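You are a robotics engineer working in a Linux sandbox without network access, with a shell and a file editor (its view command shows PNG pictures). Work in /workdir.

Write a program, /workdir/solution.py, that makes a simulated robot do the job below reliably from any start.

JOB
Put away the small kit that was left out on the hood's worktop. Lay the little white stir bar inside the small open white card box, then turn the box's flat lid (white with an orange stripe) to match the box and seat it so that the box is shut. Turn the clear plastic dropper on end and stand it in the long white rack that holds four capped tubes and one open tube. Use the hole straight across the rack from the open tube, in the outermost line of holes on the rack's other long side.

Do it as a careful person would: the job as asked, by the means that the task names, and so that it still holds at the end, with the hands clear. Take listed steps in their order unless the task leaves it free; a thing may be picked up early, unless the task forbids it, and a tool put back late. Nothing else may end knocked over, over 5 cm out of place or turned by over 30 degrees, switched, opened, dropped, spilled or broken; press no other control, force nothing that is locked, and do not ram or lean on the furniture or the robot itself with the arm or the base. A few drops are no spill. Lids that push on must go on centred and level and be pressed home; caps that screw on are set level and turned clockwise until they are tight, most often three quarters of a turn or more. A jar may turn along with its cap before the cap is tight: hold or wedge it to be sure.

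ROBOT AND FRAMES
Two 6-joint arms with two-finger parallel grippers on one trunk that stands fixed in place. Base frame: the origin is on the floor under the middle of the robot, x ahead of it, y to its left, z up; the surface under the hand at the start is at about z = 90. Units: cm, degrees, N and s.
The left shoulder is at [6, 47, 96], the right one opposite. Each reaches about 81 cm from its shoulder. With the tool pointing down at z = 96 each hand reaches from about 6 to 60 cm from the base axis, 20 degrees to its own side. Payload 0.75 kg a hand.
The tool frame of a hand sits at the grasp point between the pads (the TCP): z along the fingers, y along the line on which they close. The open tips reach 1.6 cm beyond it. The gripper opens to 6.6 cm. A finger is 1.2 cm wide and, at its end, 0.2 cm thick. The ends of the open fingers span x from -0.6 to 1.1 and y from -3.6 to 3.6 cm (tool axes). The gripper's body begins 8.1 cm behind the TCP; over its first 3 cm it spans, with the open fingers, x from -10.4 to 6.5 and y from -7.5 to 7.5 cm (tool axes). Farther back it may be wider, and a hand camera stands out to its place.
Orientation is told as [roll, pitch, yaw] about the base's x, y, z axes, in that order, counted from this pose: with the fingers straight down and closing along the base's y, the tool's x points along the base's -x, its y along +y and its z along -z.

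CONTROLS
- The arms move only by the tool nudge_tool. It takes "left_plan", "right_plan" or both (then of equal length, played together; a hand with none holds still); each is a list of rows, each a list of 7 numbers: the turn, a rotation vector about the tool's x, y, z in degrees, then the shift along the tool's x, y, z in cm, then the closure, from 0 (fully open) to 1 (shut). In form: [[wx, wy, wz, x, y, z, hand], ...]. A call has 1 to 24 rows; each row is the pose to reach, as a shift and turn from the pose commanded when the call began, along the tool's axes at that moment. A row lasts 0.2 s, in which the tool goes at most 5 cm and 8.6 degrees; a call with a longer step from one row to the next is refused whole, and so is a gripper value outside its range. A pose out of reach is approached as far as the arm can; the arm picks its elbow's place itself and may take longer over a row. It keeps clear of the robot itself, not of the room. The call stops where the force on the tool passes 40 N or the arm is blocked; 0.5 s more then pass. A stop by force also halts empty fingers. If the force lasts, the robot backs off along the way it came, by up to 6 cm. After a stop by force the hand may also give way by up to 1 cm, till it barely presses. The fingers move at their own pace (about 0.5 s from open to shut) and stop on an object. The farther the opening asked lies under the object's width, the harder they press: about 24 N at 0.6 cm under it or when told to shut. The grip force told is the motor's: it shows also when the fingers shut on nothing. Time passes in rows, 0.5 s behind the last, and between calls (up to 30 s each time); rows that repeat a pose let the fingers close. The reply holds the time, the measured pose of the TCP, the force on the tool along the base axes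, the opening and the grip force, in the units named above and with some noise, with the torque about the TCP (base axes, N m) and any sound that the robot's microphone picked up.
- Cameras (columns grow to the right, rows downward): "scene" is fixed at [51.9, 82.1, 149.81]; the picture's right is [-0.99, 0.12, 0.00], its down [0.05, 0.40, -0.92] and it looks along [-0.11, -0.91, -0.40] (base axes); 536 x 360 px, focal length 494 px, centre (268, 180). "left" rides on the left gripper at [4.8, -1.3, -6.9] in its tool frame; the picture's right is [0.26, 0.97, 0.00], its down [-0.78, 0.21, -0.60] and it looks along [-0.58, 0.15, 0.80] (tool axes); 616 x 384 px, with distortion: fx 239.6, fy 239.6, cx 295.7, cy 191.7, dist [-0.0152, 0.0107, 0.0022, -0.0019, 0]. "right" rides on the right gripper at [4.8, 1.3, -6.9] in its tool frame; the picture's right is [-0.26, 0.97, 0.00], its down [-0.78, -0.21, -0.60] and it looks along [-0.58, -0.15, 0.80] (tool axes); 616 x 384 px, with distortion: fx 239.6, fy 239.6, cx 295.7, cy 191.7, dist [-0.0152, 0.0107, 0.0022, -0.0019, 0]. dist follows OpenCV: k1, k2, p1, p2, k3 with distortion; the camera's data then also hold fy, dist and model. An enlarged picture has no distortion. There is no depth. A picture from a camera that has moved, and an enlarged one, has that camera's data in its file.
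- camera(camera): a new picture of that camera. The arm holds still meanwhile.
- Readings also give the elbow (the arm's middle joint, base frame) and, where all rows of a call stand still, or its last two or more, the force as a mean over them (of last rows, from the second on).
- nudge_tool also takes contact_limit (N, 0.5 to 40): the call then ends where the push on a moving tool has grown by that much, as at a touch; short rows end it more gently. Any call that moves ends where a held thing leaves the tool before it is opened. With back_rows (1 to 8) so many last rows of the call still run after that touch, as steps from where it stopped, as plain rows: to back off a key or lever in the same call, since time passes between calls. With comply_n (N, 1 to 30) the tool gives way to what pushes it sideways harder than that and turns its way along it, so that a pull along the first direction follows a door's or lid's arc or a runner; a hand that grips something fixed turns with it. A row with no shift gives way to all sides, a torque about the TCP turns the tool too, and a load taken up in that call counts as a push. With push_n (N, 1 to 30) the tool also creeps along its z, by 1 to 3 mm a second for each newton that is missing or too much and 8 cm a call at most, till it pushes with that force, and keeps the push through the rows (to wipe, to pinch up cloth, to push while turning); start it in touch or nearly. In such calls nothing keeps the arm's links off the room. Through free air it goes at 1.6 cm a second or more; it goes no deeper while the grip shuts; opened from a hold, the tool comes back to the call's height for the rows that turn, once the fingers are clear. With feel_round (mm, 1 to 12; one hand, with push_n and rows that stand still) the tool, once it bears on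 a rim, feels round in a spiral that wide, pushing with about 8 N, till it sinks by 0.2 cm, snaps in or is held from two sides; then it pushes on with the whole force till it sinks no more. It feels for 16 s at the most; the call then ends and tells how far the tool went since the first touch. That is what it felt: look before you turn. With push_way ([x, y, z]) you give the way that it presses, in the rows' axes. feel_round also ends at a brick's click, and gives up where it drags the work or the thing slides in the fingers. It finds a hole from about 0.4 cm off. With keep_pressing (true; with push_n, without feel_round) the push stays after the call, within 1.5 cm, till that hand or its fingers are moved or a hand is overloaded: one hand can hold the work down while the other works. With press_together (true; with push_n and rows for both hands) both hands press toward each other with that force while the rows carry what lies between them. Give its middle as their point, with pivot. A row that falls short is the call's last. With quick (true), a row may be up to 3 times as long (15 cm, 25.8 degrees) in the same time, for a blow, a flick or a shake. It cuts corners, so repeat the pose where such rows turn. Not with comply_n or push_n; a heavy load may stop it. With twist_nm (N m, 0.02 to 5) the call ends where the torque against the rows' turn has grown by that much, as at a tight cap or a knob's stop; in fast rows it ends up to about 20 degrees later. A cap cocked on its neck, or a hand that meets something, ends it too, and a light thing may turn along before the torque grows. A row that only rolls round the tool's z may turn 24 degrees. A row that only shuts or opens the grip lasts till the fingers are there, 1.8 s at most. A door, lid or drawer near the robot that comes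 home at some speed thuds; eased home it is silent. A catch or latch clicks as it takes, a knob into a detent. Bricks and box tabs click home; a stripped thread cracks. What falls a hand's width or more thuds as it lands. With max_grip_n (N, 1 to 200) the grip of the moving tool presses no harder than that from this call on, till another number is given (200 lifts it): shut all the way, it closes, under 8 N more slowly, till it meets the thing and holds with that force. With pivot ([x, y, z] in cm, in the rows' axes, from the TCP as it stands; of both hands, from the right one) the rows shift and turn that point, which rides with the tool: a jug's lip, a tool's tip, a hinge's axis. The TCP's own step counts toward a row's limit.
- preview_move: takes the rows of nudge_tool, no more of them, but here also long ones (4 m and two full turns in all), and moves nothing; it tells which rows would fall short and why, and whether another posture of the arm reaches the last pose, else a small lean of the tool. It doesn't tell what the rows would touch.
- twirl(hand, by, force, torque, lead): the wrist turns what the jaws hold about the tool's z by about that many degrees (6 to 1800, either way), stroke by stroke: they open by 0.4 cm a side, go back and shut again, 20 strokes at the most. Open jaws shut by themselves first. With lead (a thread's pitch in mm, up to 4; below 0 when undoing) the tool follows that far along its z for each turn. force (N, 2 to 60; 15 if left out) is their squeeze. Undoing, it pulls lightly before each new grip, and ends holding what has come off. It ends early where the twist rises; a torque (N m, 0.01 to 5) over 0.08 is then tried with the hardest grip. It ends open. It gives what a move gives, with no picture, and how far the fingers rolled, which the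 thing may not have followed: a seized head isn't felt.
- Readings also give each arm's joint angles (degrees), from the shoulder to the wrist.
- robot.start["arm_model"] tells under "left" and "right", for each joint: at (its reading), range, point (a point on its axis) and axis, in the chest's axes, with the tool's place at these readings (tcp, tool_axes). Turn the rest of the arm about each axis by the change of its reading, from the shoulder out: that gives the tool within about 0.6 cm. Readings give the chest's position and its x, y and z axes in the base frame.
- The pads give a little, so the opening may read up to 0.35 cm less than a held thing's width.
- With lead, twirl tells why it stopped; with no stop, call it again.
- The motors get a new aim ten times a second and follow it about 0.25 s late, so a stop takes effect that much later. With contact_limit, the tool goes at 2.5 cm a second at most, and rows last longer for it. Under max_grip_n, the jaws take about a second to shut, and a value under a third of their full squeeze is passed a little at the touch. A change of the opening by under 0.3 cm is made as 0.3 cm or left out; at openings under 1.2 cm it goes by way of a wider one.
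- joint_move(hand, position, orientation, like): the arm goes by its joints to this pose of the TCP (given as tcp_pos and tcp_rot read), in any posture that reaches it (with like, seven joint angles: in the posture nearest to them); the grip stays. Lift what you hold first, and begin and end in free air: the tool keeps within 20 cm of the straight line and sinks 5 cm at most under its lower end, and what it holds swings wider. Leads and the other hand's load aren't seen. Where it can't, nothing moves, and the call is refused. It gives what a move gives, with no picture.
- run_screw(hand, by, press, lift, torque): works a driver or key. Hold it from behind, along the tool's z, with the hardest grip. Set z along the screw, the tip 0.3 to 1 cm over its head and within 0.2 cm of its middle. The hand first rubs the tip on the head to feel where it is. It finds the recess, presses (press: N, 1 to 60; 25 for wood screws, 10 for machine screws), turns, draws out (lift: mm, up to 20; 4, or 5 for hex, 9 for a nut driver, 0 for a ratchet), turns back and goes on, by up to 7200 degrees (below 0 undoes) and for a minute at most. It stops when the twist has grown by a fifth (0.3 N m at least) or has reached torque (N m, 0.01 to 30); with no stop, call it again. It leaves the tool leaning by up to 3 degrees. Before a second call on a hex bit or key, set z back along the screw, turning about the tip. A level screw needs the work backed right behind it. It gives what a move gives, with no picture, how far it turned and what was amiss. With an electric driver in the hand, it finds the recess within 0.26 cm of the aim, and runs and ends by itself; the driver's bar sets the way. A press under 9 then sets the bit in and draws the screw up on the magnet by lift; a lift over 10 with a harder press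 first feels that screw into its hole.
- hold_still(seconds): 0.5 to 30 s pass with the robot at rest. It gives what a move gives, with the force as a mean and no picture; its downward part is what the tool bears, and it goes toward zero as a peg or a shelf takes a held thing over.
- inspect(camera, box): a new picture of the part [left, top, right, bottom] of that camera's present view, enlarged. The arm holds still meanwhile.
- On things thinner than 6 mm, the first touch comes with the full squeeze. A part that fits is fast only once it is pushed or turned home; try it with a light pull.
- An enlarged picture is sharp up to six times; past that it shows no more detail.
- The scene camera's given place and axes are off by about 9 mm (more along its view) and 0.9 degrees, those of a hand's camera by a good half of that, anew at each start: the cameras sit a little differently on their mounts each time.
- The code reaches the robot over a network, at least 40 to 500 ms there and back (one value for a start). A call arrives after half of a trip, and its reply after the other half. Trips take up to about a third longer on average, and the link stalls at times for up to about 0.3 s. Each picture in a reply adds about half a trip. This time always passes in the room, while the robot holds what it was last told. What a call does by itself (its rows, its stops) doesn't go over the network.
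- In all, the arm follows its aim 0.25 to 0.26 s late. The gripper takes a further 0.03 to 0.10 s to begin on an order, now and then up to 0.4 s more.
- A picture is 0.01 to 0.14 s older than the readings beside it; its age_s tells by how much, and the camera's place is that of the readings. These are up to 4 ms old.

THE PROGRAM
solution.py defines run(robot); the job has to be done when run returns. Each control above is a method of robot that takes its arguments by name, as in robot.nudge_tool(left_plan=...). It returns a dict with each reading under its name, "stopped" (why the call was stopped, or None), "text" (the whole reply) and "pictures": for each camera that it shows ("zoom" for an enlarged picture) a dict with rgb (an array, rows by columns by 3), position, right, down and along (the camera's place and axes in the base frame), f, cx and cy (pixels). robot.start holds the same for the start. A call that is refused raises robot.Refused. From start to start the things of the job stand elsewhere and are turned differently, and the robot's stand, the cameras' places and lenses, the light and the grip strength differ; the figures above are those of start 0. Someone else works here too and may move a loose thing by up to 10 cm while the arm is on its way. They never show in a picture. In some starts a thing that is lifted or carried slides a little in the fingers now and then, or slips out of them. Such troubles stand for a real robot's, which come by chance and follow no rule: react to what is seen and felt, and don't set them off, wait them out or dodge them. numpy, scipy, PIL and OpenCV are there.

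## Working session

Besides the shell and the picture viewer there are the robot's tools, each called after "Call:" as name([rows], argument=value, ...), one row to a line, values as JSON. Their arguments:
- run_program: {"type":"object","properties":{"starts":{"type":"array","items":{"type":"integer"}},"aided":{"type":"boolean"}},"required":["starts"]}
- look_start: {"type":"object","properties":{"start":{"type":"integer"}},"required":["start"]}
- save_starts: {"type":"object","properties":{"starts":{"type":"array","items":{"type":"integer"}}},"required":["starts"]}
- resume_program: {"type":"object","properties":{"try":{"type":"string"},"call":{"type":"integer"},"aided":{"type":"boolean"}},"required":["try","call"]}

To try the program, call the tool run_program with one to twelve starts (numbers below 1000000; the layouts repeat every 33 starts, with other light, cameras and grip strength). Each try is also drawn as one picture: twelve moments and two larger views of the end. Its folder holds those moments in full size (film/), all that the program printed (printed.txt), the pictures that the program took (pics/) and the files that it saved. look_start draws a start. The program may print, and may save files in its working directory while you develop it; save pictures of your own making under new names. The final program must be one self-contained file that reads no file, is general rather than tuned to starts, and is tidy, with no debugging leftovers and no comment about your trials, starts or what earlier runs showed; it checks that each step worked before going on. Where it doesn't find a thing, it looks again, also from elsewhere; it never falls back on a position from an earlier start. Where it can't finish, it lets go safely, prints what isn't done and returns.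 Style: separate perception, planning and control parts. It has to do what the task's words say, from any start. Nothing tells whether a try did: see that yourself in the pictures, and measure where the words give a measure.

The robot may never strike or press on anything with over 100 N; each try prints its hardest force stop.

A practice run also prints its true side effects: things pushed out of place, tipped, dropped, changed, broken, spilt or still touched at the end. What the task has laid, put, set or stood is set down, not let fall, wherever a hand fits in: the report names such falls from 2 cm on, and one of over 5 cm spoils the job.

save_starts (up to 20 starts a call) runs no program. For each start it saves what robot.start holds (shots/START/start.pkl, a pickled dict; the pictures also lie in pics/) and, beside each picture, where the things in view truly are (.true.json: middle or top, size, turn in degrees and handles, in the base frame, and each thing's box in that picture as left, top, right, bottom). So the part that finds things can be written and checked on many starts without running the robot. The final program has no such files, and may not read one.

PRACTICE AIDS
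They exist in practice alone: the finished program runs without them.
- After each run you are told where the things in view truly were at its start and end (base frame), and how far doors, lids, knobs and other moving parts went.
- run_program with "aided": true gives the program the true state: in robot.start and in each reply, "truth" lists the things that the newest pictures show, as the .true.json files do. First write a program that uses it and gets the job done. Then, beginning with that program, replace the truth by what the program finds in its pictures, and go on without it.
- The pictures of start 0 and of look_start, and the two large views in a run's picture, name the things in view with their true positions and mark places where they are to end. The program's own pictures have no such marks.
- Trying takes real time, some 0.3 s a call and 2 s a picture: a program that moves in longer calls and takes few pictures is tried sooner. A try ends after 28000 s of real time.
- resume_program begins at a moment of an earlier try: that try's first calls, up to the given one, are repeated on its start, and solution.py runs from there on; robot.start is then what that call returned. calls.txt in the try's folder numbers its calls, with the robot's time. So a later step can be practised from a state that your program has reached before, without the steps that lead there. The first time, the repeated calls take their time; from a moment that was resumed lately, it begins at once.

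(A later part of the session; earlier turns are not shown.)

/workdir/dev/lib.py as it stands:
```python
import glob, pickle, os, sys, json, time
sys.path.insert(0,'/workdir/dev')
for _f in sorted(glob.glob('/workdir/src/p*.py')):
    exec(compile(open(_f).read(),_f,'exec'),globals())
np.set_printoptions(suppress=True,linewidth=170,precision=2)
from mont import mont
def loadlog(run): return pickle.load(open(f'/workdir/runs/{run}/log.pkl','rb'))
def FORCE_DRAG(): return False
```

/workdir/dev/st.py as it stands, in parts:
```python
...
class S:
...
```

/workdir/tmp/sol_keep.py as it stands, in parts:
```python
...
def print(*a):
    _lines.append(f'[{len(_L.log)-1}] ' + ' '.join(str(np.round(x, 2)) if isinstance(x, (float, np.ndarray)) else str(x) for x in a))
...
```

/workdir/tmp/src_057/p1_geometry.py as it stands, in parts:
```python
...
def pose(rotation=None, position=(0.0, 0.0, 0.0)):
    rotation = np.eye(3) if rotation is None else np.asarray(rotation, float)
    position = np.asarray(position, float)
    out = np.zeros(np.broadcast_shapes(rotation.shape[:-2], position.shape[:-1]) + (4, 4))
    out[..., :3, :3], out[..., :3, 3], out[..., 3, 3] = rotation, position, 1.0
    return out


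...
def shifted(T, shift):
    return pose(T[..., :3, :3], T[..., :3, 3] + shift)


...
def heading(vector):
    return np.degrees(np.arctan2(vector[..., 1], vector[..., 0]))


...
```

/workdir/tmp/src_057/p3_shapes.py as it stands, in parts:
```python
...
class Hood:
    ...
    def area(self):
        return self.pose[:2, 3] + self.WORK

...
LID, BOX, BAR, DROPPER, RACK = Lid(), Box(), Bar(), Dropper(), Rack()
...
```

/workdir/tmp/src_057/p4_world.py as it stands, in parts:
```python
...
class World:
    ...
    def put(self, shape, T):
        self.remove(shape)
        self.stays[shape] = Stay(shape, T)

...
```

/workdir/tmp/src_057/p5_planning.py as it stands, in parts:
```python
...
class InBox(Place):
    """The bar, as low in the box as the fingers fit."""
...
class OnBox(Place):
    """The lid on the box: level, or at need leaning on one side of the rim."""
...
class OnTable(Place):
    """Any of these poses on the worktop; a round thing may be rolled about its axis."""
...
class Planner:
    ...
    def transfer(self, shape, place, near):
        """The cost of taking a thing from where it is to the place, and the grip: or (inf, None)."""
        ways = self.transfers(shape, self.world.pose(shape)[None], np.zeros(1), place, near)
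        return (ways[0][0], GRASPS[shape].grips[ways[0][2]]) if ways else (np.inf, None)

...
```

```bash
cd /workdir; cat src/p7_job.py
```

```text
# ----------------------------------------------------------------------------------------------
# The job: looking, picking, placing and checking
# ----------------------------------------------------------------------------------------------

class Load(NamedTuple):
    """A thing in the fingers: its pose in the tool's frame, and the opening that it keeps."""
    shape: Shape
    pose: np.ndarray
    width: float

    def too_deep(self):
        """Whether the fingertips stand out so far under the lid that they would land on the box's rim."""
        tips = np.r_[finger(self.width, -1), finger(self.width, 1)]
        return self.shape is LID and apply(inverse(self.pose), tips)[:, 2].min() < -0.45


class Job:
    PATIENCE = 14

    def __init__(self, robot):
        self.pictures = {name: Picture(data) for name, data in robot.start["pictures"].items()}
        self.arms = {side: Arm(robot, self.first_estimate(robot.start, side)) for side in ("left", "right")}
        self.robot, self.looks, self.box_moves = robot, [], []
        self.misses = self.setbacks = self.rightings = 0
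        self.arm = self.cameras = self.world = self.planner = self.load = None

    def first_estimate(self, start, side):
        picture = self.pictures[side]
        estimate = Estimate(Kinematics(start, side), inverse(read_pose(start, side)) @ picture.told,
                            self.pictures["scene"].told)
        estimate.fingers = trace_fingers(picture, estimate.mount(), FULL_OPENING, search=True)
        estimate.solve()
        return estimate

    def find_hood(self):
        """Find the hood in the first pictures, or else with the arms drawn back out of the way."""
        hood = Hood.find(list(self.pictures.values()), 3.0)
        for fold in (HALF_FOLDED, FOLDED):
            if hood is None:
                for arm in self.arms.values():
                    arm.follow([[arm.joints[0], *fold, arm.joints[5]]])
                cameras = [Cameras(self.robot, arm.estimate) for arm in self.arms.values()]
                hood = Hood.find([cameras[0].scene()] + [camera.hand() for camera in cameras], 3.0)
        if hood is None:
            raise Missing("the hood's hotplate was not found")
        return hood

    def prepare(self):
        """Choose the arm that is nearer to the work, and fold the other one away."""
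        for arm in self.arms.values():
            arm.synchronise()
        hood = self.find_hood()
        idle, busy = ("right", "left") if hood.area()[:, 1].mean() > 25 else ("left", "right")
        self.arm, self.world = self.arms[idle], World(self.arms[idle].estimate, hood)
        self.fold()
        self.arm, self.world = self.arms[busy], World(self.arms[busy].estimate, hood)
        self.cameras = Cameras(self.robot, self.arm.estimate)
        self.planner = Planner(self.arm.kinematics, self.world)

    def survey(self):
        """Find all the things, and look at them closely enough to learn the arm's errors."""
        self.find(*self.world.missing)
        for shape in (RACK, RACK, DROPPER, LID, BOX):
            self.study(shape)

    # Moving

    def space(self, empty_opening=None, floor=Space.OVER_LOOSE_THINGS):
        arm, load, hood, solids = self.arm, self.load, self.world.hood, self.world.solids()
        if load is None:
            return Space(arm.kinematics, hood, solids, floor, empty_opening or arm.opening)
        return Space(arm.kinematics, hood, solids, floor, arm.opening, apply(load.pose, load.shape.cloud()))

    def travel(self, posture):
        if not np.isfinite(posture).all():
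            raise Trouble("a place is out of reach")
        space, here = self.space(), self.arm.joints
        low = space.low_route(here, posture) if self.load else None
        way = space.route(here, posture) if low is None else low
        if way is None:
            raise Trouble("no free way was found")
        print("travel", "low" if low is not None else len(way))  # dbg
        self.arm.follow(way[1:], pace=1.8 if self.load else 2.5, corners=low is None)

    def go(self, tool):
        self.travel(self.arm.kinematics.solve(tool))

    def fold(self):
        waist, *_, roll = self.arm.joints
        self.travel(np.array([waist, *FOLDED, np.clip(roll, -90, 90)]))

    # Looking

    def lens(self):
        """The hand camera as it sits on the tool."""
        lens = copy.copy(self.pictures[self.arm.side])
        lens.pose, lens.free = self.arm.estimate.mount(), np.ones_like(lens.free)
        return lens

    def unloaded(self, picture):
        """The picture without the part that shows the load."""
        if self.load is None:
            return picture
        return picture.without([solid.cloud(1.2) for solid in
                                self.load.shape.solids(self.arm.tool @ self.load.pose)])

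    def observe(self, shape):
        """Update the world from where the hand is, and tell whether the thing was seen."""
        picture = self.cameras.hand()
        seen = self.world.follow(self.unloaded(picture))
        if shape in self.world.stays:
            enlarged = self.cameras.closer(picture, apply(self.world.pose(shape), shape.corners()))
            seen += self.world.follow(self.unloaded(enlarged), [shape]) if enlarged else []
        return shape in seen

    def face(self, points, distance):
        """Bring the hand camera to a fresh view of the points."""
        posture = plan_look(self.space(FULL_OPENING), self.lens(), points, self.arm.joints, distance,
                            self.looks[-6:])
        self.looks.append(posture)
        self.travel(posture)
        if self.load is None:
            self.arm.grip(FULL_OPENING)

    def study(self, shape):
        self.find(shape)
        self.face(apply(self.world.pose(shape), shape.corners()), 20.0 if shape is RACK else 17.0)
        return self.observe(shape)

    def scan(self, patches, distance):
        """Look at these patches of the worktop, and take up missing things that show there."""
        world, pictures = self.world, []
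        for points in patches:
            self.face(points, distance)
            picture = self.cameras.hand()
            enlarged = picture.glared(points) and self.cameras.closer(picture, points)
            pictures.append(self.unloaded(enlarged or picture))
            world.follow(pictures[-1])
        world.search(pictures, [LID, RACK, BOX])
        if world.hood.doubt:
            aimed = [world.estimate.aim(picture) for picture in pictures]
            world.hood = Hood.find(aimed, 0.0, world.hood.pose) or world.hood
        world.search(pictures, [BAR])
        world.search(pictures)

    def find(self, *needed):
        """Look for missing things near their last places, then all over, until the needed are found."""
        world = self.world
        for shape in list(world.missing):
            if shape in world.last_seen and shape in world.missing:
                around = apply(world.last_seen.pop(shape), grid([-6, 0, 6], [-6, 0, 6], [0]))
                self.scan([around, around], 20.0)
        for sweep in range(3):
            if sweep == 2 and BAR in needed and BAR in world.missing and DROPPER in world.stays:
                world.lose(DROPPER, world.pose(DROPPER))    # its outline may be covering the bar
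            if set(needed) & set(world.missing):
                self.scan(world.hood.patches(with_rack=RACK in world.missing), 24.0)
        for shape in set(needed) & set(world.missing):
            raise Missing(f"the {shape.name} was not found")

    def confirm(self, shape):
        """Measure the thing from here or from a better place; it is missing if it does not even show."""
        world = self.world
        world.showing.clear()
        for look in (self.observe, self.study):
            if shape in world.missing or look(shape):
                return
        if shape in world.stays and shape not in world.showing:
            world.lose(shape, world.pose(shape))

    def box_is_filled(self):
        for _ in range(2):
            if self.study(BOX):
                box, picture = self.world.pose(BOX), self.cameras.hand()
                if BOX.holds_bar(self.cameras.closer(picture, apply(box, BOX.corners())) or picture, box):
                    return True
        return False

    def dropper_in_rack(self):
        """The dropper's pose in its hole, as seen from both sides; or else it counts as missing."""
        world, pictures = self.world, []
        self.find(RACK)
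        world.planted = [Solid(pose(None, world.hole(RACK.size[2])), (0, 0, 10.5), (0.5, 5.5), 0.5)]
        self.arm.grip(FULL_OPENING)
        if self.rightings:
            self.study(RACK)
        mouth = world.hole(RACK.size[2])
        for side in (-1, 1):
            self.travel(plan_profile(self.space(), mouth, side, self.arm.joints))
            pictures.append(self.cameras.hand())
        standing = DROPPER.standing(pictures, mouth, RACK.size[2] - RACK.FLOOR)
        if standing is not None:
            world.remove(DROPPER)
        elif DROPPER not in world.missing:
            world.lose(DROPPER, pose(None, mouth))
        return standing

    def watch_load(self, just_lifted=False):
        """Check that the load is still held, and measure how it sits in the fingers."""
        shape, held, width = self.load
        if self.arm.opening < 0.5 * width:
            raise Trouble(f"the {shape.name} has left the fingers")
        if shape is LID or (shape is DROPPER and just_lifted):
            picture = self.cameras.hand()
            picture.pose = self.arm.estimate.mount()
            measure = trace_held_lid if shape is LID else trace_held_dropper
            self.load = Load(shape, measure(picture, held), width)

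    # Picking and placing

    def near_to_pick(self, shape, place):
        """Bring the fingers over the thing, with a last look at it, and return the grip to use."""
        arm, world = self.arm, self.world
        for _ in range(5):
            self.find(shape, place.host)
            lying, (_, grip) = world.pose(shape), self.planner.transfer(shape, place, arm.joints)
            layout = world.layout(shape, BOX)
            if grip is None or world.askew(shape):
                for doubted in world.layout(shape, place.host):
                    self.study(doubted)
                raise Trouble(f"no grip takes the {shape.name} to its place")
            back = -APPROACH * downward(lying @ grip)
            arm.grip(FULL_OPENING if shape in (LID, BOX) else 4.0)
            self.travel(plan_hover(self.space(), self.lens(), apply(lying, shape.corners()),
                                   shifted(lying @ grip, back), arm.tool))
            for watched in [shape] if world.aboard(LID) else layout:
                self.confirm(watched)
            if world.still(layout):
                arm.grip(GRASPS[shape].opening)
                self.go(shifted(world.pose(shape) @ grip, back))
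                self.observe(shape)
                if world.still(layout):
                    return grip
        raise Trouble(f"the {shape.name} could not be seen from close by")

    def pick(self, shape, place):
        """Take the thing with a grip that suits its place; tell whether it lay on the box."""
        self.misses += 1
        arm, world, grasp, grip = self.arm, self.world, GRASPS[shape], self.near_to_pick(shape, place)
        lying, aboard = world.pose(shape), world.aboard(shape)
        goal, way = lying @ grip, downward(lying @ grip)
        for height in (1.8, 0.7) if grasp.on_worktop else (1.8, 0.0):
            self.lower(shifted(goal, -height * way), TIPS)
        height = arm.touch(goal, way, lowest=0.1 if aboard else -1.0) if grasp.on_worktop else 0.0
        print("touch", height, arm.miss(goal))  # dbg
        if height > 0.6:
            raise Trouble(f"the fingers met something above the {shape.name}")
        if aboard:
            arm.relax()
        self.pinch(shape, shifted(lying, 0.0 if aboard else height * UP), grip)
        arm.line(shifted(goal, -(1.2 if aboard else grasp.lift) * way), learn=False)
        self.watch_load(just_lifted=True)
        return aboard

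    def pinch(self, shape, lying, grip):
        """Shut the fingers on the thing, and make sure that they have it."""
        arm, world, grasp = self.arm, self.world, GRASPS[shape]
        world.handled.add(shape)
        arm.grip(0.0, grasp.force)
        print("width", arm.opening)  # dbg
        if arm.opening > grasp.widths[1]:
            arm.relax()
            arm.grip(0.0)
            print("Width again", arm.opening)  # dbg
        if not grasp.widths[0] < arm.opening < grasp.widths[1]:
            arm.grip(grasp.opening)
            world.lose(shape, lying)
            raise Trouble(f"the fingers missed the {shape.name}")
        self.load = Load(shape, centred(inverse(arm.tool) @ lying, apply(grip, TIPS)), arm.opening)
        self.misses = 0
        world.remove(shape)

    def right_dropper(self, leaning, place):
        """Take the dropper by its stem where it leans in its hole, and turn it upright."""
        arm, world = self.arm, self.world
        found = self.planner.regrip(leaning, arm.joints)
        if found is None:
            raise Trouble("no grip rights the leaning dropper")
        leaning, grip = found
        arm.grip(3.0)
        self.go(shifted(leaning @ grip, place.retreat(leaning @ grip)))
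        arm.settle(leaning @ grip)
        self.pinch(DROPPER, leaning, grip)
        world.planted = []
        arm.line(shifted(self.aim_load(place, arm.tool), 0.6 * UP), pace=0.3, learn=False)

    def lower(self, goal, point):
        """Go down to a tool pose through what should be free air."""
        self.arm.line(goal, learn=False)
        if self.arm.miss(goal, point)[2] < -0.7:
            raise Trouble("the hand was held up on its way down")
        self.arm.settle(goal, point=point)

    def aim_load(self, place, keep=None):
        _, goal = self.planner.placing(self.load.shape, place, inverse(self.load.pose), self.arm.joints, keep)
        if goal is None:
            raise Trouble(f"the {self.load.shape.name} cannot be brought to its place as it is held")
        return goal

    def near_to_place(self, place):
        """Carry the load over its place, with a last look at both, and return the tool's goal."""
        world, host = self.world, place.host
        if host is None:
            self.go(shifted(self.aim_load(place), place.rise * UP))
            self.watch_load()
            return self.aim_load(place, self.arm.tool)
        for _ in range(5):
            self.find(host)
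            goal, layout = self.aim_load(place), world.layout(host)
            self.travel(plan_hover(self.space(), self.lens(), place.landmarks(world),
                                   shifted(goal, place.rise * UP), self.arm.tool))
            self.watch_load()
            self.confirm(host)
            if world.still(layout):
                goal = self.aim_load(place, goal)
                self.go(shifted(goal, place.rise * UP))
                self.watch_load()
                self.observe(host)
                if world.still(layout):
                    return self.aim_load(place, goal)
        raise Trouble(f"the {host.name} keeps moving")

    def set_down(self, place, there=False):
        """Carry the load to its place, unless it is there, and lower it; the pose at which it bears."""
        arm = self.arm
        goal = self.aim_load(place, arm.tool) if there else self.near_to_place(place)
        point = apply(self.load.pose, self.load.shape.lead)
        for height in place.steps[-1:] if there else place.steps:
            self.lower(shifted(goal, height * UP), point)
        print("above", arm.miss(goal, point))  # dbg
        height = arm.touch(goal, -UP, point) if place.bears else 0.0
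        print("touch", height, arm.miss(goal, point))  # dbg
        return shifted(goal, height * UP)

    def nestle(self, place, seated):
        """Lift the dropper's tip, lay its stem against the hole's corner, and set the tip down again."""
        arm, tip = self.arm, apply(self.load.pose, DROPPER.lead)
        arm.settle(shifted(seated, 0.6 * UP), point=tip)
        seated = shifted(seated, place.corner(self.world))
        arm.line(shifted(seated, 0.6 * UP), pace=0.2, learn=False)
        print("nestled", arm.miss(seated, tip))  # dbg
        return shifted(seated, arm.touch(seated, -UP, tip) * UP)

    def let_go(self, place, seated):
        """Open the fingers gently and back off."""
        arm, (shape, held, width) = self.arm, self.load
        for opening in (width + 0.4, width + place.release):
            arm.grip(opening)
        self.load, resting = None, place.resting(self.world, seated @ held)
        if resting is not None:
            self.world.put(shape, resting)
        arm.line(shifted(arm.tool, place.retreat(arm.tool)), learn=False)

    def put(self, place):
        seated = self.set_down(place)
        if place.bears:
            self.arm.relax()
        self.let_go(place, seated)

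    def press_home(self, seated):
        """Press the lid down on the box, harder if need be; it snaps as it takes hold."""
        arm = self.arm
        for depth in (1.4, 2.0):
            if not arm.snapped:
                arm.line(shifted(seated, -depth * UP), pace=0.3, learn=False)
        print("pressed", arm.miss(seated, self.load.pose[:3, 3]), arm.snapped)  # dbg
        arm.relax()
        if not arm.snapped:
            raise Trouble("the lid has not snapped home")

    def lay_down(self):
        """Put the load on a part of the worktop close by that is free as far as is known."""
        shape, here = self.load.shape, levelled(self.arm.tool @ self.load.pose)
        self.world.wary = False
        try:
            spots, costs = self.planner.free_spots(shape)
            if self.planner.gap(shape, here) > 0.3:
                spots, costs = np.r_[spots, [here]], np.r_[costs, 0.0]
            self.put(OnTable(shape, spots, costs + abs(difference(spots, here)) @ [0.2, 0.2, 0, 0, 0, 0.02]))
        finally:
            self.world.wary = True

    def recover(self):
        """Get back into free air after a trouble, and keep a load only if it is worth another try."""
        arm, load = self.arm, self.load
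        if load and load.shape is LID and arm.snapped:
            return
        if load and arm.opening < 0.5 * load.width:
            self.world.lose(load.shape, arm.tool @ load.pose)
            self.load = load = None
        room = self.space(floor=0.0).clearance(arm.joints[None])[0]
        arm.rise(7.0 if load and load.shape is DROPPER and room < 0.3 else np.clip(4 - room, 0, 3.5))
        self.setbacks = self.setbacks + 1 if load else 0
        if load:
            self.watch_load()
            if load.shape in (BOX, DROPPER) or self.load.too_deep() or self.setbacks > 2:
                self.lay_down()

    # The three steps

    def make_room(self, steps):
        """Shift the box a little if it lies too awkwardly for the steps to come."""
        world = self.world
        self.find(BOX, *(shape for shape, _ in steps))
        if world.askew(LID) or world.aboard(LID):
            return
        before = world.pose(BOX)
        home = displaced(before, -sum(self.box_moves, np.zeros(6)))
        place = self.planner.box_shift(home, steps, self.arm.joints) if len(self.box_moves) < 3 else None
        if place:
            self.box_moves.append(np.zeros(6))
            self.pick(BOX, place)
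            self.put(place)
            self.study(BOX)
            self.box_moves[-1] = difference(world.pose(BOX), before)

    def free_lid(self):
        """Draw the lid to a better spot if it leans on something or is hard to get at."""
        arm, world = self.arm, self.world
        awkward = (world.askew(LID) or self.misses > 1
                   or self.planner.transfer(LID, OnBox(), arm.joints)[0] > 12 or FORCE_DRAG())
        drag = self.planner.lid_drag(arm.joints) if awkward else None
        if drag is not None:
            print("Drag", drag[1][:3, 3] - drag[0][:3, 3])  # dbg
            (start, end), lying, self.misses = drag, world.pose(LID), 0
            arm.grip(0.0, GRASPS[LID].force)
            self.go(shifted(start, APPROACH * UP))
            world.handled.add(LID)
            world.lose(LID, shifted(lying, (end - start)[:3, 3] / 2))
            self.lower(shifted(start, 0.8 * UP), TIPS)
            arm.touch(start, -UP)
            arm.wipe(start, end, 0.5 + tilt(lying) / 80)
            print("wiped", arm.miss(end))  # dbg
            arm.rise(APPROACH)

    def lay_bar(self):
        world = self.world
        if self.load is None:
            if BAR in world.handled and BAR in world.missing and self.box_is_filled():
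                return world.remove(BAR)
            self.make_room([(BAR, InBox()), (LID, OnBox())])
            self.pick(BAR, InBox())
        self.put(InBox())
        if not self.box_is_filled():
            world.lose(BAR, self.arm.tool)
            raise Trouble("the stir bar is not in the box")

    def seat_lid(self):
        arm, world, place, there = self.arm, self.world, OnBox(), False
        if self.load is None and not arm.snapped:
            self.find(LID, BOX)
            if not world.aboard(LID):
                self.free_lid()
            self.make_room([(LID, place)])
            there = self.pick(LID, place)
            if self.load.too_deep():
                raise Trouble("the lid sits too deep in the fingers")
        if not arm.snapped:
            self.press_home(self.set_down(place, there))
        if self.load:
            self.let_go(place, arm.tool)
        world.remove(BOX)

    def fetch_dropper(self, place):
        """Take the dropper, after laying it down anew if no good grip takes it straight to its place."""
        self.find(DROPPER, RACK)
        self.world.planted = []
        cost, _ = self.planner.transfer(DROPPER, place, self.arm.joints)
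        stopover = self.planner.stopover(DROPPER, place, self.arm.joints) if cost > 4 else None
        if stopover and self.planner.transfer(DROPPER, stopover, self.arm.joints)[0] + 1 < cost:
            self.pick(DROPPER, stopover)
            self.put(stopover)
        self.pick(DROPPER, place)

    def stand_dropper(self):
        world, place, leaning = self.world, InRack(), None
        if self.load is None and DROPPER in world.handled and DROPPER not in world.stays:
            leaning = self.dropper_in_rack()
            if DROPPER.upright(leaning):
                return
        if leaning is not None:
            self.rightings += 1
            if self.rightings > 5:
                return print("The dropper stands in its hole, but it leans.")
            self.right_dropper(leaning, place)
            if self.rightings == 3:
                raise Trouble("the dropper keeps leaning, and is to be laid down and taken afresh")
        elif self.load is None:
            self.fetch_dropper(place)
        self.let_go(place, self.nestle(place, self.set_down(place, there=leaning is not None)))
        if not DROPPER.upright(self.dropper_in_rack()):
            raise Trouble("the dropper does not stand upright in its hole")

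    def withdraw(self):
        """Put down what is still held, and take the arm out of the way."""
        if self.load:
            self.lay_down()
        self.fold()

    def attempt(self, step):
        """Do a step, and try again after a trouble or a degenerate fit, while there is patience left."""
        patience = self.PATIENCE
        while True:
            try:
                if patience < self.PATIENCE and self.arm:
                    self.recover()
                return step()
            except (Trouble, ValueError) as trouble:
                patience -= self.PATIENCE / 2 if isinstance(trouble, Missing) else 1
                if patience <= 0:
                    raise Trouble(trouble) from trouble
                print(f"Trying again: {trouble}.")


def run(robot):
    job = Job(robot)
    steps = [("laying the stir bar in the box", job.lay_bar),
             ("shutting the box with its lid", job.seat_lid),
             ("standing the dropper in the rack", job.stand_dropper)]
    try:
        job.attempt(job.prepare)
        job.attempt(job.survey)
        while steps:
            job.attempt(steps[0][1])
            del steps[0]
    except Trouble as trouble:
        print(f"Giving up, as {trouble}. Not done: {', '.join(name for name, _ in steps)}.")
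    try:
        if job.arm:
            job.attempt(job.withdraw)
    except Trouble as trouble:
        print(f"The arm could not be taken out of the way, as {trouble}.")
```

```bash
cd /workdir; cat dev/st.py; cat runs/057_start140/calls.txt | cut -c1-140 | sed -n 1,80p
```

```text
# offline planning states built from the true places
from lib import *
def truth(n):
    T={}
    for f in glob.glob(f'/workdir/shots/{n}/pics/*.true.json'):
        for t in json.load(open(f))['things']: T[t['name']]=t
    return T
class S:
    def __init__(s,n):
        st=pickle.load(open(f'/workdir/shots/{n}/start.pkl','rb')); T=truth(n); s.T=T
        if 'large flask' in T: fx,fy=T['large flask']['centre'][:2]
        else: fx,fy=np.array(T['box lid']['centre'][:2])+[6.8,-31]
        hood=Hood(flat(fx,fy,0.0),0.0)
        s.side='left' if hood.area()[:,1].mean()>25 else 'right'
        s.k=Kinematics(st,s.side); s.w=World(None,hood); s.p=Planner(s.k,s.w); s.f=np.array([fx,fy])
        s.w.put(RACK,flat(fx+18.3,fy+20.3,-92.0))
        for sh,nm in ((BOX,'indicator paper box'),(DROPPER,'dropper'),(LID,'box lid'),(BAR,'stir bar')):
            if nm in T: s.w.put(sh,flat(*T[nm]['centre'][:2],T[nm]['yaw']))
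        s.w.missing=[]
        s.near=np.array([heading(np.array([fx-3,fy+20,0])-s.k.shoulder),10,80,0,70,0.])
1 1.1 s joint_move
2 1.9 s joint_move
3 8.0 s nudge_tool
4 9.3 s nudge_tool
5 13.5 s nudge_tool
6 13.6 s camera
7 16.7 s nudge_tool
8 16.9 s camera
9 22.5 s nudge_tool
10 27.9 s nudge_tool
11 28.6 s nudge_tool
12 28.8 s camera
13 31.6 s nudge_tool
14 31.7 s camera
15 34.5 s nudge_tool
16 34.6 s camera
17 40.2 s nudge_tool
18 41.4 s nudge_tool
19 41.5 s camera
20 66.2 s nudge_tool
21 66.3 s camera
22 66.8 s inspect
23 69.1 s nudge_tool
24 69.2 s camera
25 69.8 s inspect
26 75.7 s nudge_tool
27 77.6 s nudge_tool
28 77.7 s camera
29 78.2 s inspect
30 82.1 s nudge_tool
31 82.2 s camera
32 82.5 s inspect
33 85.6 s nudge_tool
34 85.7 s camera
35 86.2 s inspect
36 97.3 s nudge_tool
37 97.4 s camera
38 103.2 s nudge_tool
39 108.6 s nudge_tool
40 109.5 s nudge_tool
41 109.6 s camera
42 115.4 s nudge_tool
43 117.0 s nudge_tool
44 117.1 s camera
45 122.8 s nudge_tool
46 122.9 s camera
47 123.4 s inspect
48 124.7 s nudge_tool
49 125.5 s joint_move
50 137.5 s nudge_tool
51 141.9 s nudge_tool
52 142.0 s camera
53 142.5 s inspect
54 147.4 s nudge_tool
55 147.5 s camera
56 148.0 s inspect
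57 149.4 s nudge_tool
58 150.2 s joint_move
59 161.6 s nudge_tool
60 161.7 s camera
61 162.2 s inspect
62 168.1 s nudge_tool
63 173.7 s nudge_tool
64 174.5 s nudge_tool
65 174.6 s camera
66 175.1 s inspect
67 176.4 s nudge_tool
68 177.2 s joint_move
69 189.3 s nudge_tool
70 194.2 s nudge_tool
71 194.2 s camera
72 194.7 s inspect
73 198.0 s nudge_tool
74 198.1 s camera
75 198.6 s inspect
76 199.9 s nudge_tool
77 200.7 s joint_move
78 213.0 s nudge_tool
79 214.3 s nudge_tool
80 214.4 s camera
```

```bash
cd /workdir; nproc; ls shots | tr '\n' ' '; cat dev/lib.py; cat dev/build.py; cat src/p4_world.py
```

```text
2
0 1 10 1000 1001 1002 1003 1004 1005 1006 1007 1008 1009 1010 1011 1012 1013 1014 1015 1016 1017 1019 1020 1021 1022 1023 1024 1025 1026 1027 1028 1029 1030 1031 1032 1033 1034 1035 1036 1037 1038 1039 1040 11 12 13 14 15 16 17 18 19 2 20 21 22 23 24 25 26 27 29 3 30 31 32 4 5 6 7 8 84 9 import glob, pickle, os, sys, json, time
sys.path.insert(0,'/workdir/dev')
for _f in sorted(glob.glob('/workdir/src/p*.py')):
    exec(compile(open(_f).read(),_f,'exec'),globals())
np.set_printoptions(suppress=True,linewidth=170,precision=2)
from mont import mont
def loadlog(run): return pickle.load(open(f'/workdir/runs/{run}/log.pkl','rb'))
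def FORCE_DRAG(): return False
import glob,sys
parts=[open(f).read().strip('\n') for f in sorted(glob.glob('/workdir/src/p*.py'))]
s='\n\n\n'.join(parts)+'\n'
if 'final' in sys.argv:
    s=''.join(l for l in s.splitlines(True) if not l.rstrip().endswith('# dbg')).replace(' or FORCE_DRAG()','')
else: s+='\n\n'+open('/workdir/dev/tail.py').read()+'def FORCE_DRAG(): return False\n'
for a in sys.argv[1:]:
    if a.endswith('.py'): s+=open('/workdir/dev/'+a).read()
    if '=' in a: s+=a+'\n'
open('/workdir/solution.py','w').write(s); compile(s,'solution.py','exec'); print(len(s.splitlines()),'lines')
# ----------------------------------------------------------------------------------------------
# Perception 3: one estimate of the arm's errors, the cameras' mounts and the things' places
# ----------------------------------------------------------------------------------------------

class View:
    """One standstill of the arm, with its joints as read; none for the fixed scene camera."""

    def __init__(self, joints=None):
        self.joints, self.wobble = joints, np.zeros(6)


class Stay:
    """One stay of a thing in one place."""

    def __init__(self, shape, T):
        self.shape, self.pose, self.first, self.confirmed = shape, T, T, False


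class Sighting(NamedTuple):
    view: View
    stay: Stay
    marks: Marks


def by_camera(slope, thing, camera):
    """Turn a derivative by the thing's twist into one by the camera's twist."""
    lever = np.radians(np.cross(thing[:3, 3] - camera[:3, 3], slope[:, :3]))
    return -np.c_[slope[:, :3], slope[:, 3:] + lever]


class Estimate:
    """Fits the joints' offsets and sag, both cameras' errors and all stays to all sightings."""
    OFFSET, SAG, MOUNT, SCENE = np.s_[0:6], np.s_[6:12], np.s_[12:18], np.s_[18:24]
    SPREAD = np.array([1.2, 1.2, 1.5, 2.5, 2.5, 3.0] + [0.01, 0.04, 0.1, 0.3, 0.5, 0.01]
                      + [0.5] * 6 + [0.7] * 3 + [0.6] * 3)
    WOBBLE = np.array([0.025] * 3 + [0.06] * 3)
    ROAM = np.array([3.0, 3.0, 10.0])

    def __init__(self, kinematics, hand_camera, scene_camera):
        self.kinematics, self.told_mount, self.told_scene = kinematics, hand_camera, scene_camera
        self.errors = np.zeros(len(self.SPREAD))
        self.scene = View()
        self.fingers = Marks.join([])
        self.sightings = []

    def true_joints(self, read, errors=None):
        errors = self.errors if errors is None else errors
        return read + errors[self.OFFSET] + errors[self.SAG] * self.kinematics.gravity(read)

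    def read_joints(self, true):
        read = true - self.errors[self.OFFSET]
        return read + true - self.true_joints(read)

    def mount(self, errors=None):
        return displaced(self.told_mount, (self.errors if errors is None else errors)[self.MOUNT])

    def cameras(self, views, errors=None):
        errors = self.errors if errors is None else errors
        joints = np.array([np.zeros(6) if v.joints is None else v.joints for v in views])
        poses = self.kinematics.forward(self.true_joints(joints, errors)) @ self.mount(errors)
        poses[[v.joints is None for v in views]] = displaced(self.told_scene, errors[self.SCENE])
        return displaced(poses, [v.wobble for v in views])

    def aim(self, picture):
        picture.pose = self.cameras([picture.view])[0]
        return picture

    def solve(self, softness=(30.0, 8.0, 3.0, 2.0, 2.0)):
        views = list(dict.fromkeys([self.scene] + [s.view for s in self.sightings]))
        stays = list(dict.fromkeys(s.stay for s in self.sightings))
        count = len(self.errors)
        spread = np.r_[self.SPREAD, np.tile(self.WOBBLE, len(views)), np.tile(self.ROAM, len(stays))]
        at = {v: count + 6 * i + np.arange(6) for i, v in enumerate(views)}
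        at.update({s: count + 6 * len(views) + 3 * i + np.arange(3) for i, s in enumerate(stays)})
        level = [0, 1, 5]
        for soft in softness:
            cameras, mount = self.cameras(views), self.mount()
            chain = np.stack([difference(self.cameras(views, self.errors + 1e-3 * e), cameras)
                              for e in np.eye(count)], -1) / 1e-3
            misfit, slope = self.fingers.residuals(mount, np.eye(4))
            terms = [(np.arange(count)[self.MOUNT], by_camera(slope, np.eye(4), mount), misfit)]
            for view, stay, marks in self.sightings:
                i = views.index(view)
                misfit, slope = marks.residuals(cameras[i], stay.pose)
                own = by_camera(slope, stay.pose, cameras[i])
                terms.append((np.r_[:count, at[view], at[stay]],
                              np.c_[own @ chain[i], own, slope[:, level]], misfit))
            state = np.concatenate([self.errors] + [v.wobble for v in views]
                                   + [difference(s.pose, s.first)[level] for s in stays])
            normal, gradient = np.diag(spread ** -2), state / spread ** 2
            for index, slope, misfit in terms:
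                weighted = slope.T / (1 + (misfit / soft) ** 2)
                normal[np.ix_(index, index)] += weighted @ slope
                gradient[index] += weighted @ misfit
            step = -np.linalg.solve(normal, gradient)
            self.errors = self.errors + step[:count]
            for view in views:
                view.wobble = view.wobble + step[at[view]]
            for stay in stays:
                stay.pose = displaced(stay.pose, step[at[stay]] @ np.eye(6)[level])


class World:
    """Where the things are, as far as the pictures have shown."""
    LEVEL = np.array([1.0, 1.0, 0.0, 0.0, 0.0, 6.0])

    def __init__(self, estimate, hood):
        self.estimate, self.hood = estimate, hood
        self.stays = {}
        self.missing = [LID, BOX, RACK, DROPPER, BAR]
        self.last_seen, self.refuted, self.handled, self.showing = {}, [], set(), set()
        self.planted, self.rack_was, self.wary = [], [], True

    def pose(self, shape):
        if shape not in self.stays:
            raise Trouble(f"the {shape.name} is not where it was")
        return self.stays[shape].pose

    def put(self, shape, T):
        self.remove(shape)
        self.stays[shape] = Stay(shape, T)

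    def remove(self, shape):
        self.stays.pop(shape, None)
        self.missing = [other for other in self.missing if other is not shape]

    def lose(self, shape, near):
        if shape is RACK and self.stays[RACK].confirmed:
            self.rack_was = [s._replace(margin=s.margin + 2) for s in RACK.solids(near)]
        self.remove(shape)
        self.missing.append(shape)
        self.last_seen[shape] = levelled(near)

    def layout(self, *shapes):
        return {shape: self.pose(shape) for shape in shapes if shape in self.stays}

    def still(self, layout):
        """Whether the things are known to be about where they were in that layout."""
        return all(shape in self.stays and shape.apart(self.pose(shape), T) < 1.2
                   for shape, T in layout.items())

    def aboard(self, shape):
        """Whether the thing lies on top of the box."""
        return shape in self.stays and self.pose(shape)[2, 3] > TABLE + BOX.size[2] - 0.01

    def askew(self, shape):
        """Whether the thing leans on something."""
        return shape in self.stays and tilt(self.pose(shape)) > 0.01

    def lid_astray(self):
        """Whether the lid may lie anywhere and anyhow, and so may be hiding other things."""
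        return LID in self.handled and LID in self.missing

    def things(self, *but):
        return [solid for shape, stay in self.stays.items() if shape not in but
                for solid in shape.solids(stay.pose)]

    def solids(self, *but):
        """All that the arm has to keep clear of, save the given things."""
        solids = self.hood.solids() + self.things(*but) + ([] if DROPPER in but else self.planted)
        if RACK in self.missing:
            solids += self.rack_was or [self.hood.blanket(26.0, 11.0)]
        if BOX in self.missing and self.wary:
            solids.append(self.hood.blanket(15.0, 3.0))
        return solids

    def unhidden(self, picture, shape):
        """The picture without the parts that show other things."""
        others = self.hood.fixtures() + [self.hood.sill()]
        for other, stay in self.stays.items():
            under = stay.pose[2, 3] < self.stays.get(shape, stay).pose[2, 3] - 1
            if other is not shape and not under:
                others += other.solids(stay.pose)
        return self.estimate.aim(picture).without([solid.cloud() for solid in others])

    def slack(self, view):
        """How far from its expected place a thing may appear, for want of calibration."""
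        views = {s.view for s in self.estimate.sightings}
        if view.joints is None:
            return 1.2 if view in views else 5.0
        return np.interp(len(views), [1, 2, 5], [5.0, 3.5, 1.2])

    def follow(self, picture, shapes=None, trusted=True):
        """Look for known things where they were, and return those that are seen.

        A trusted picture with a good view of a thing's place also tells that it has moved or gone.
        """
        fresh, movable, slack = [], [], self.slack(picture.view)
        trusted = trusted and not self.lid_astray()
        for shape in [s for s in shapes or self.stays if s in self.stays]:
            if self.askew(shape) or (shape is BOX and self.aboard(LID)):
                continue
            stay, clear = self.stays[shape], self.unhidden(picture, shape)
            shown = share_shown(clear, shape, stay.pose)
            if shown < shape.glimpse:
                continue
            match = spot_near(clear, shape, stay.pose, slack)
            telling = trusted and unit(clear.eye - apply(stay.pose, shape.size[2] * UP))[2] > shape.steep
            if match.score > shape.sure and match.seen > (shape.glimpse if slack < 2 else 0.6):
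                freedom = [0.4, 0.4, 0.1 * slack, 0.6 * slack, 0.6 * slack, 3]
                seeds = [match.pose, stay.pose] if shape is RACK and slack < 2 else [match.pose]
                marks = max((trace([clear], shape, seed, freedom, (0.35, 0.2, 0.15))[0][0] for seed in seeds),
                            key=lambda marks: len(marks.sigma))
                fresh += [Sighting(picture.view, stay, marks)] if len(marks.sigma) >= shape.fewest else []
                if shape.apart(match.pose, stay.pose) < 0.5:
                    self.showing.add(shape)
                if telling and match.seen > 0.65:
                    movable.append(stay)
                    stay.confirmed = True
            elif (telling and shown > 0.65 and match.score * match.seen < 0.8 * shape.sure * shown
                  and not clear.glared(apply(stay.pose, shape.surroundings()))):
                self.lose(shape, stay.pose)
                self.refuted += [] if stay.confirmed else [(shape, stay.pose[:2, 3])]
        return [s.stay.shape for s in self.absorb(picture, fresh, movable)] if fresh else []

    def absorb(self, picture, fresh, movable):
        """Add sightings to the estimate. One that stands apart starts a new stay, or is left out."""
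        old, kept = self.estimate.sightings, []
        self.estimate.sightings = old + fresh
        self.estimate.solve()
        self.estimate.aim(picture)
        for view, stay, marks in fresh:
            own = fit_pose([(marks, picture.pose)], stay.pose, self.LEVEL)
            if stay.shape.apart(own, stay.pose) < 0.15 + 3.0 / picture.scale(own[:3, 3]):
                kept.append(Sighting(view, stay, marks))
            elif stay in movable:
                self.put(stay.shape, own)
                kept.append(Sighting(view, self.stays[stay.shape], marks))
        self.estimate.sightings = old + kept
        self.estimate.solve((3.0, 2.0, 2.0))
        self.estimate.aim(picture)
        return kept

    def candidate(self, clear, shape):
        """The likeliest place of a missing thing in one picture."""
        area = self.hood.area() + [[-4, -3], [10 if shape is RACK else 4, 8]]
        solids = self.hood.fixtures()[:1] + self.things(shape)
        wrong = [place for other, place in self.refuted if other is shape]

        def handicap(xy):
            points = np.dstack([xy, np.full(xy.shape[:2], TABLE + 0.1)])
            taken = np.min([solid.distance(points) + solid.margin for solid in solids], axis=0) < 0.3
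            return taken + sum(0.25 * (np.linalg.norm(xy - place, axis=2) < 2.5) for place in wrong)

        return spot(clear, shape, area, np.arange(0, shape.period, shape.yaw_step),
                    handicap=handicap, step=0.18).pose

    def search_fallen_lid(self, pictures):
        """Take up the lid if it shows: flat on the worktop, flat on the box, or leaning."""
        pictures, seeds = [self.estimate.aim(picture) for picture in pictures], []
        area, yaws = self.hood.area() + [[-9, -4], [10, 10]], np.arange(0, 360, 10)
        for picture in pictures:
            for lift in (0.0, 1.4, BOX.size[2]):
                match = spot(picture, LID, area, yaws, lift, step=0.25)
                if match.score * match.seen > 0.25:
                    seeds += [match.pose, match.pose @ pose(turn(2, 180), 2 * LID.STRIPE_AT * Y)]
        best, merit = None, LID.sure
        for seed in seeds:
            showing = [picture for picture in pictures if share_shown(picture, LID, seed) > 0.6]
            if showing:
                T = tumbled(showing, LID, seed)
                score = np.mean([scores(picture, LID, T[None]) for picture in showing])
                best, merit = (T, score) if score > merit else (best, merit)
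        if best is not None:
            print("fallen", merit, best[:3, 3], tilt(best))  # dbg
            lifts = [lift for lift in (0.0, BOX.size[2])
                     if abs(apply(best, LID.corners()[::2])[:, 2] - TABLE - lift).max() < 0.5]
            self.put(LID, levelled(best, lifts[0]) if lifts else best)

    def search(self, pictures, shapes=None):
        """Take up those missing things on which the pictures agree.

        The dropper's bulb looks like a dull bar, so while the dropper is missing the bar has to be plain.
        """
        for shape in [s for s in shapes or self.missing if s in self.missing]:
            if shape is LID and self.lid_astray():
                self.search_fallen_lid(pictures)
                continue
            clears, best = [self.unhidden(picture, shape) for picture in pictures], (0.05, None)
            least = BAR.PLAIN if shape is BAR and DROPPER in self.missing else -np.inf
            for T in [self.candidate(clear, shape) for clear in clears]:
                matches = [spot_near(c, shape, T, self.slack(c.view), 6.0) for c in clears]
                votes = [m.seen ** 2 * (m.score - shape.sure) for m in matches]
                if sum(votes) > best[0] and any(m.seen > 0.6 and m.score > least for m in matches):
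                    best = (sum(votes), matches[np.argmax(votes)].pose, np.argsort(votes)[::-1])
            if best[1] is not None:
                self.put(shape, best[1])
                for i in best[2]:
                    self.follow(pictures[i], [shape], trusted=False)

    def hole(self, height=RACK.FLOOR):
        """The middle of the hole straight across the rack from the open tube."""
        return apply(self.pose(RACK), RACK.hole(RACK.OPEN_TUBE, 0, height))
```

```bash
cd /workdir/dev; cat > reach140.py <<'E'
from st import *
import time
for n in range(1000,1033):
    if n%33==140%33: break
s=S(n); print(n,s.side,s.f,s.w.pose(BOX)[:3,3],heading(s.w.pose(BOX)[:,0]))
home=s.w.pose(BOX)
print(s.w.hood.area(), s.k.shoulder)
for dy in (0,3,5,7,9,10):
    s.w.put(BOX,shifted(home,np.array([0.7,dy,0])))
    t=time.time()
    back=OnTable(BOX,home[None],np.zeros(1))
    print(dy,s.p.transfer(BAR,InBox(),s.near)[0],s.p.transfer(LID,OnBox(),s.near)[0],s.p.transfer(BOX,back,s.near)[0],time.time()-t)
E
python reach140.py
```

```text
1031 right [ 44.8 -21. ] [46.2  9.4 90. ] -3.0000000000000004
[[ 29.8 -14. ]
 [ 59.8  25. ]] [  6. -47.  96.]
0 14.128353648742362 14.510791985931272 1.4949045387022517 0.7013716697692871
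3 inf inf 2.964597470692891 0.5817990303039551
5 inf inf inf 0.5841479301452637
7 inf inf inf 0.5907220840454102
9 inf inf inf 0.5216977596282959
10 inf inf inf 0.5553851127624512
```

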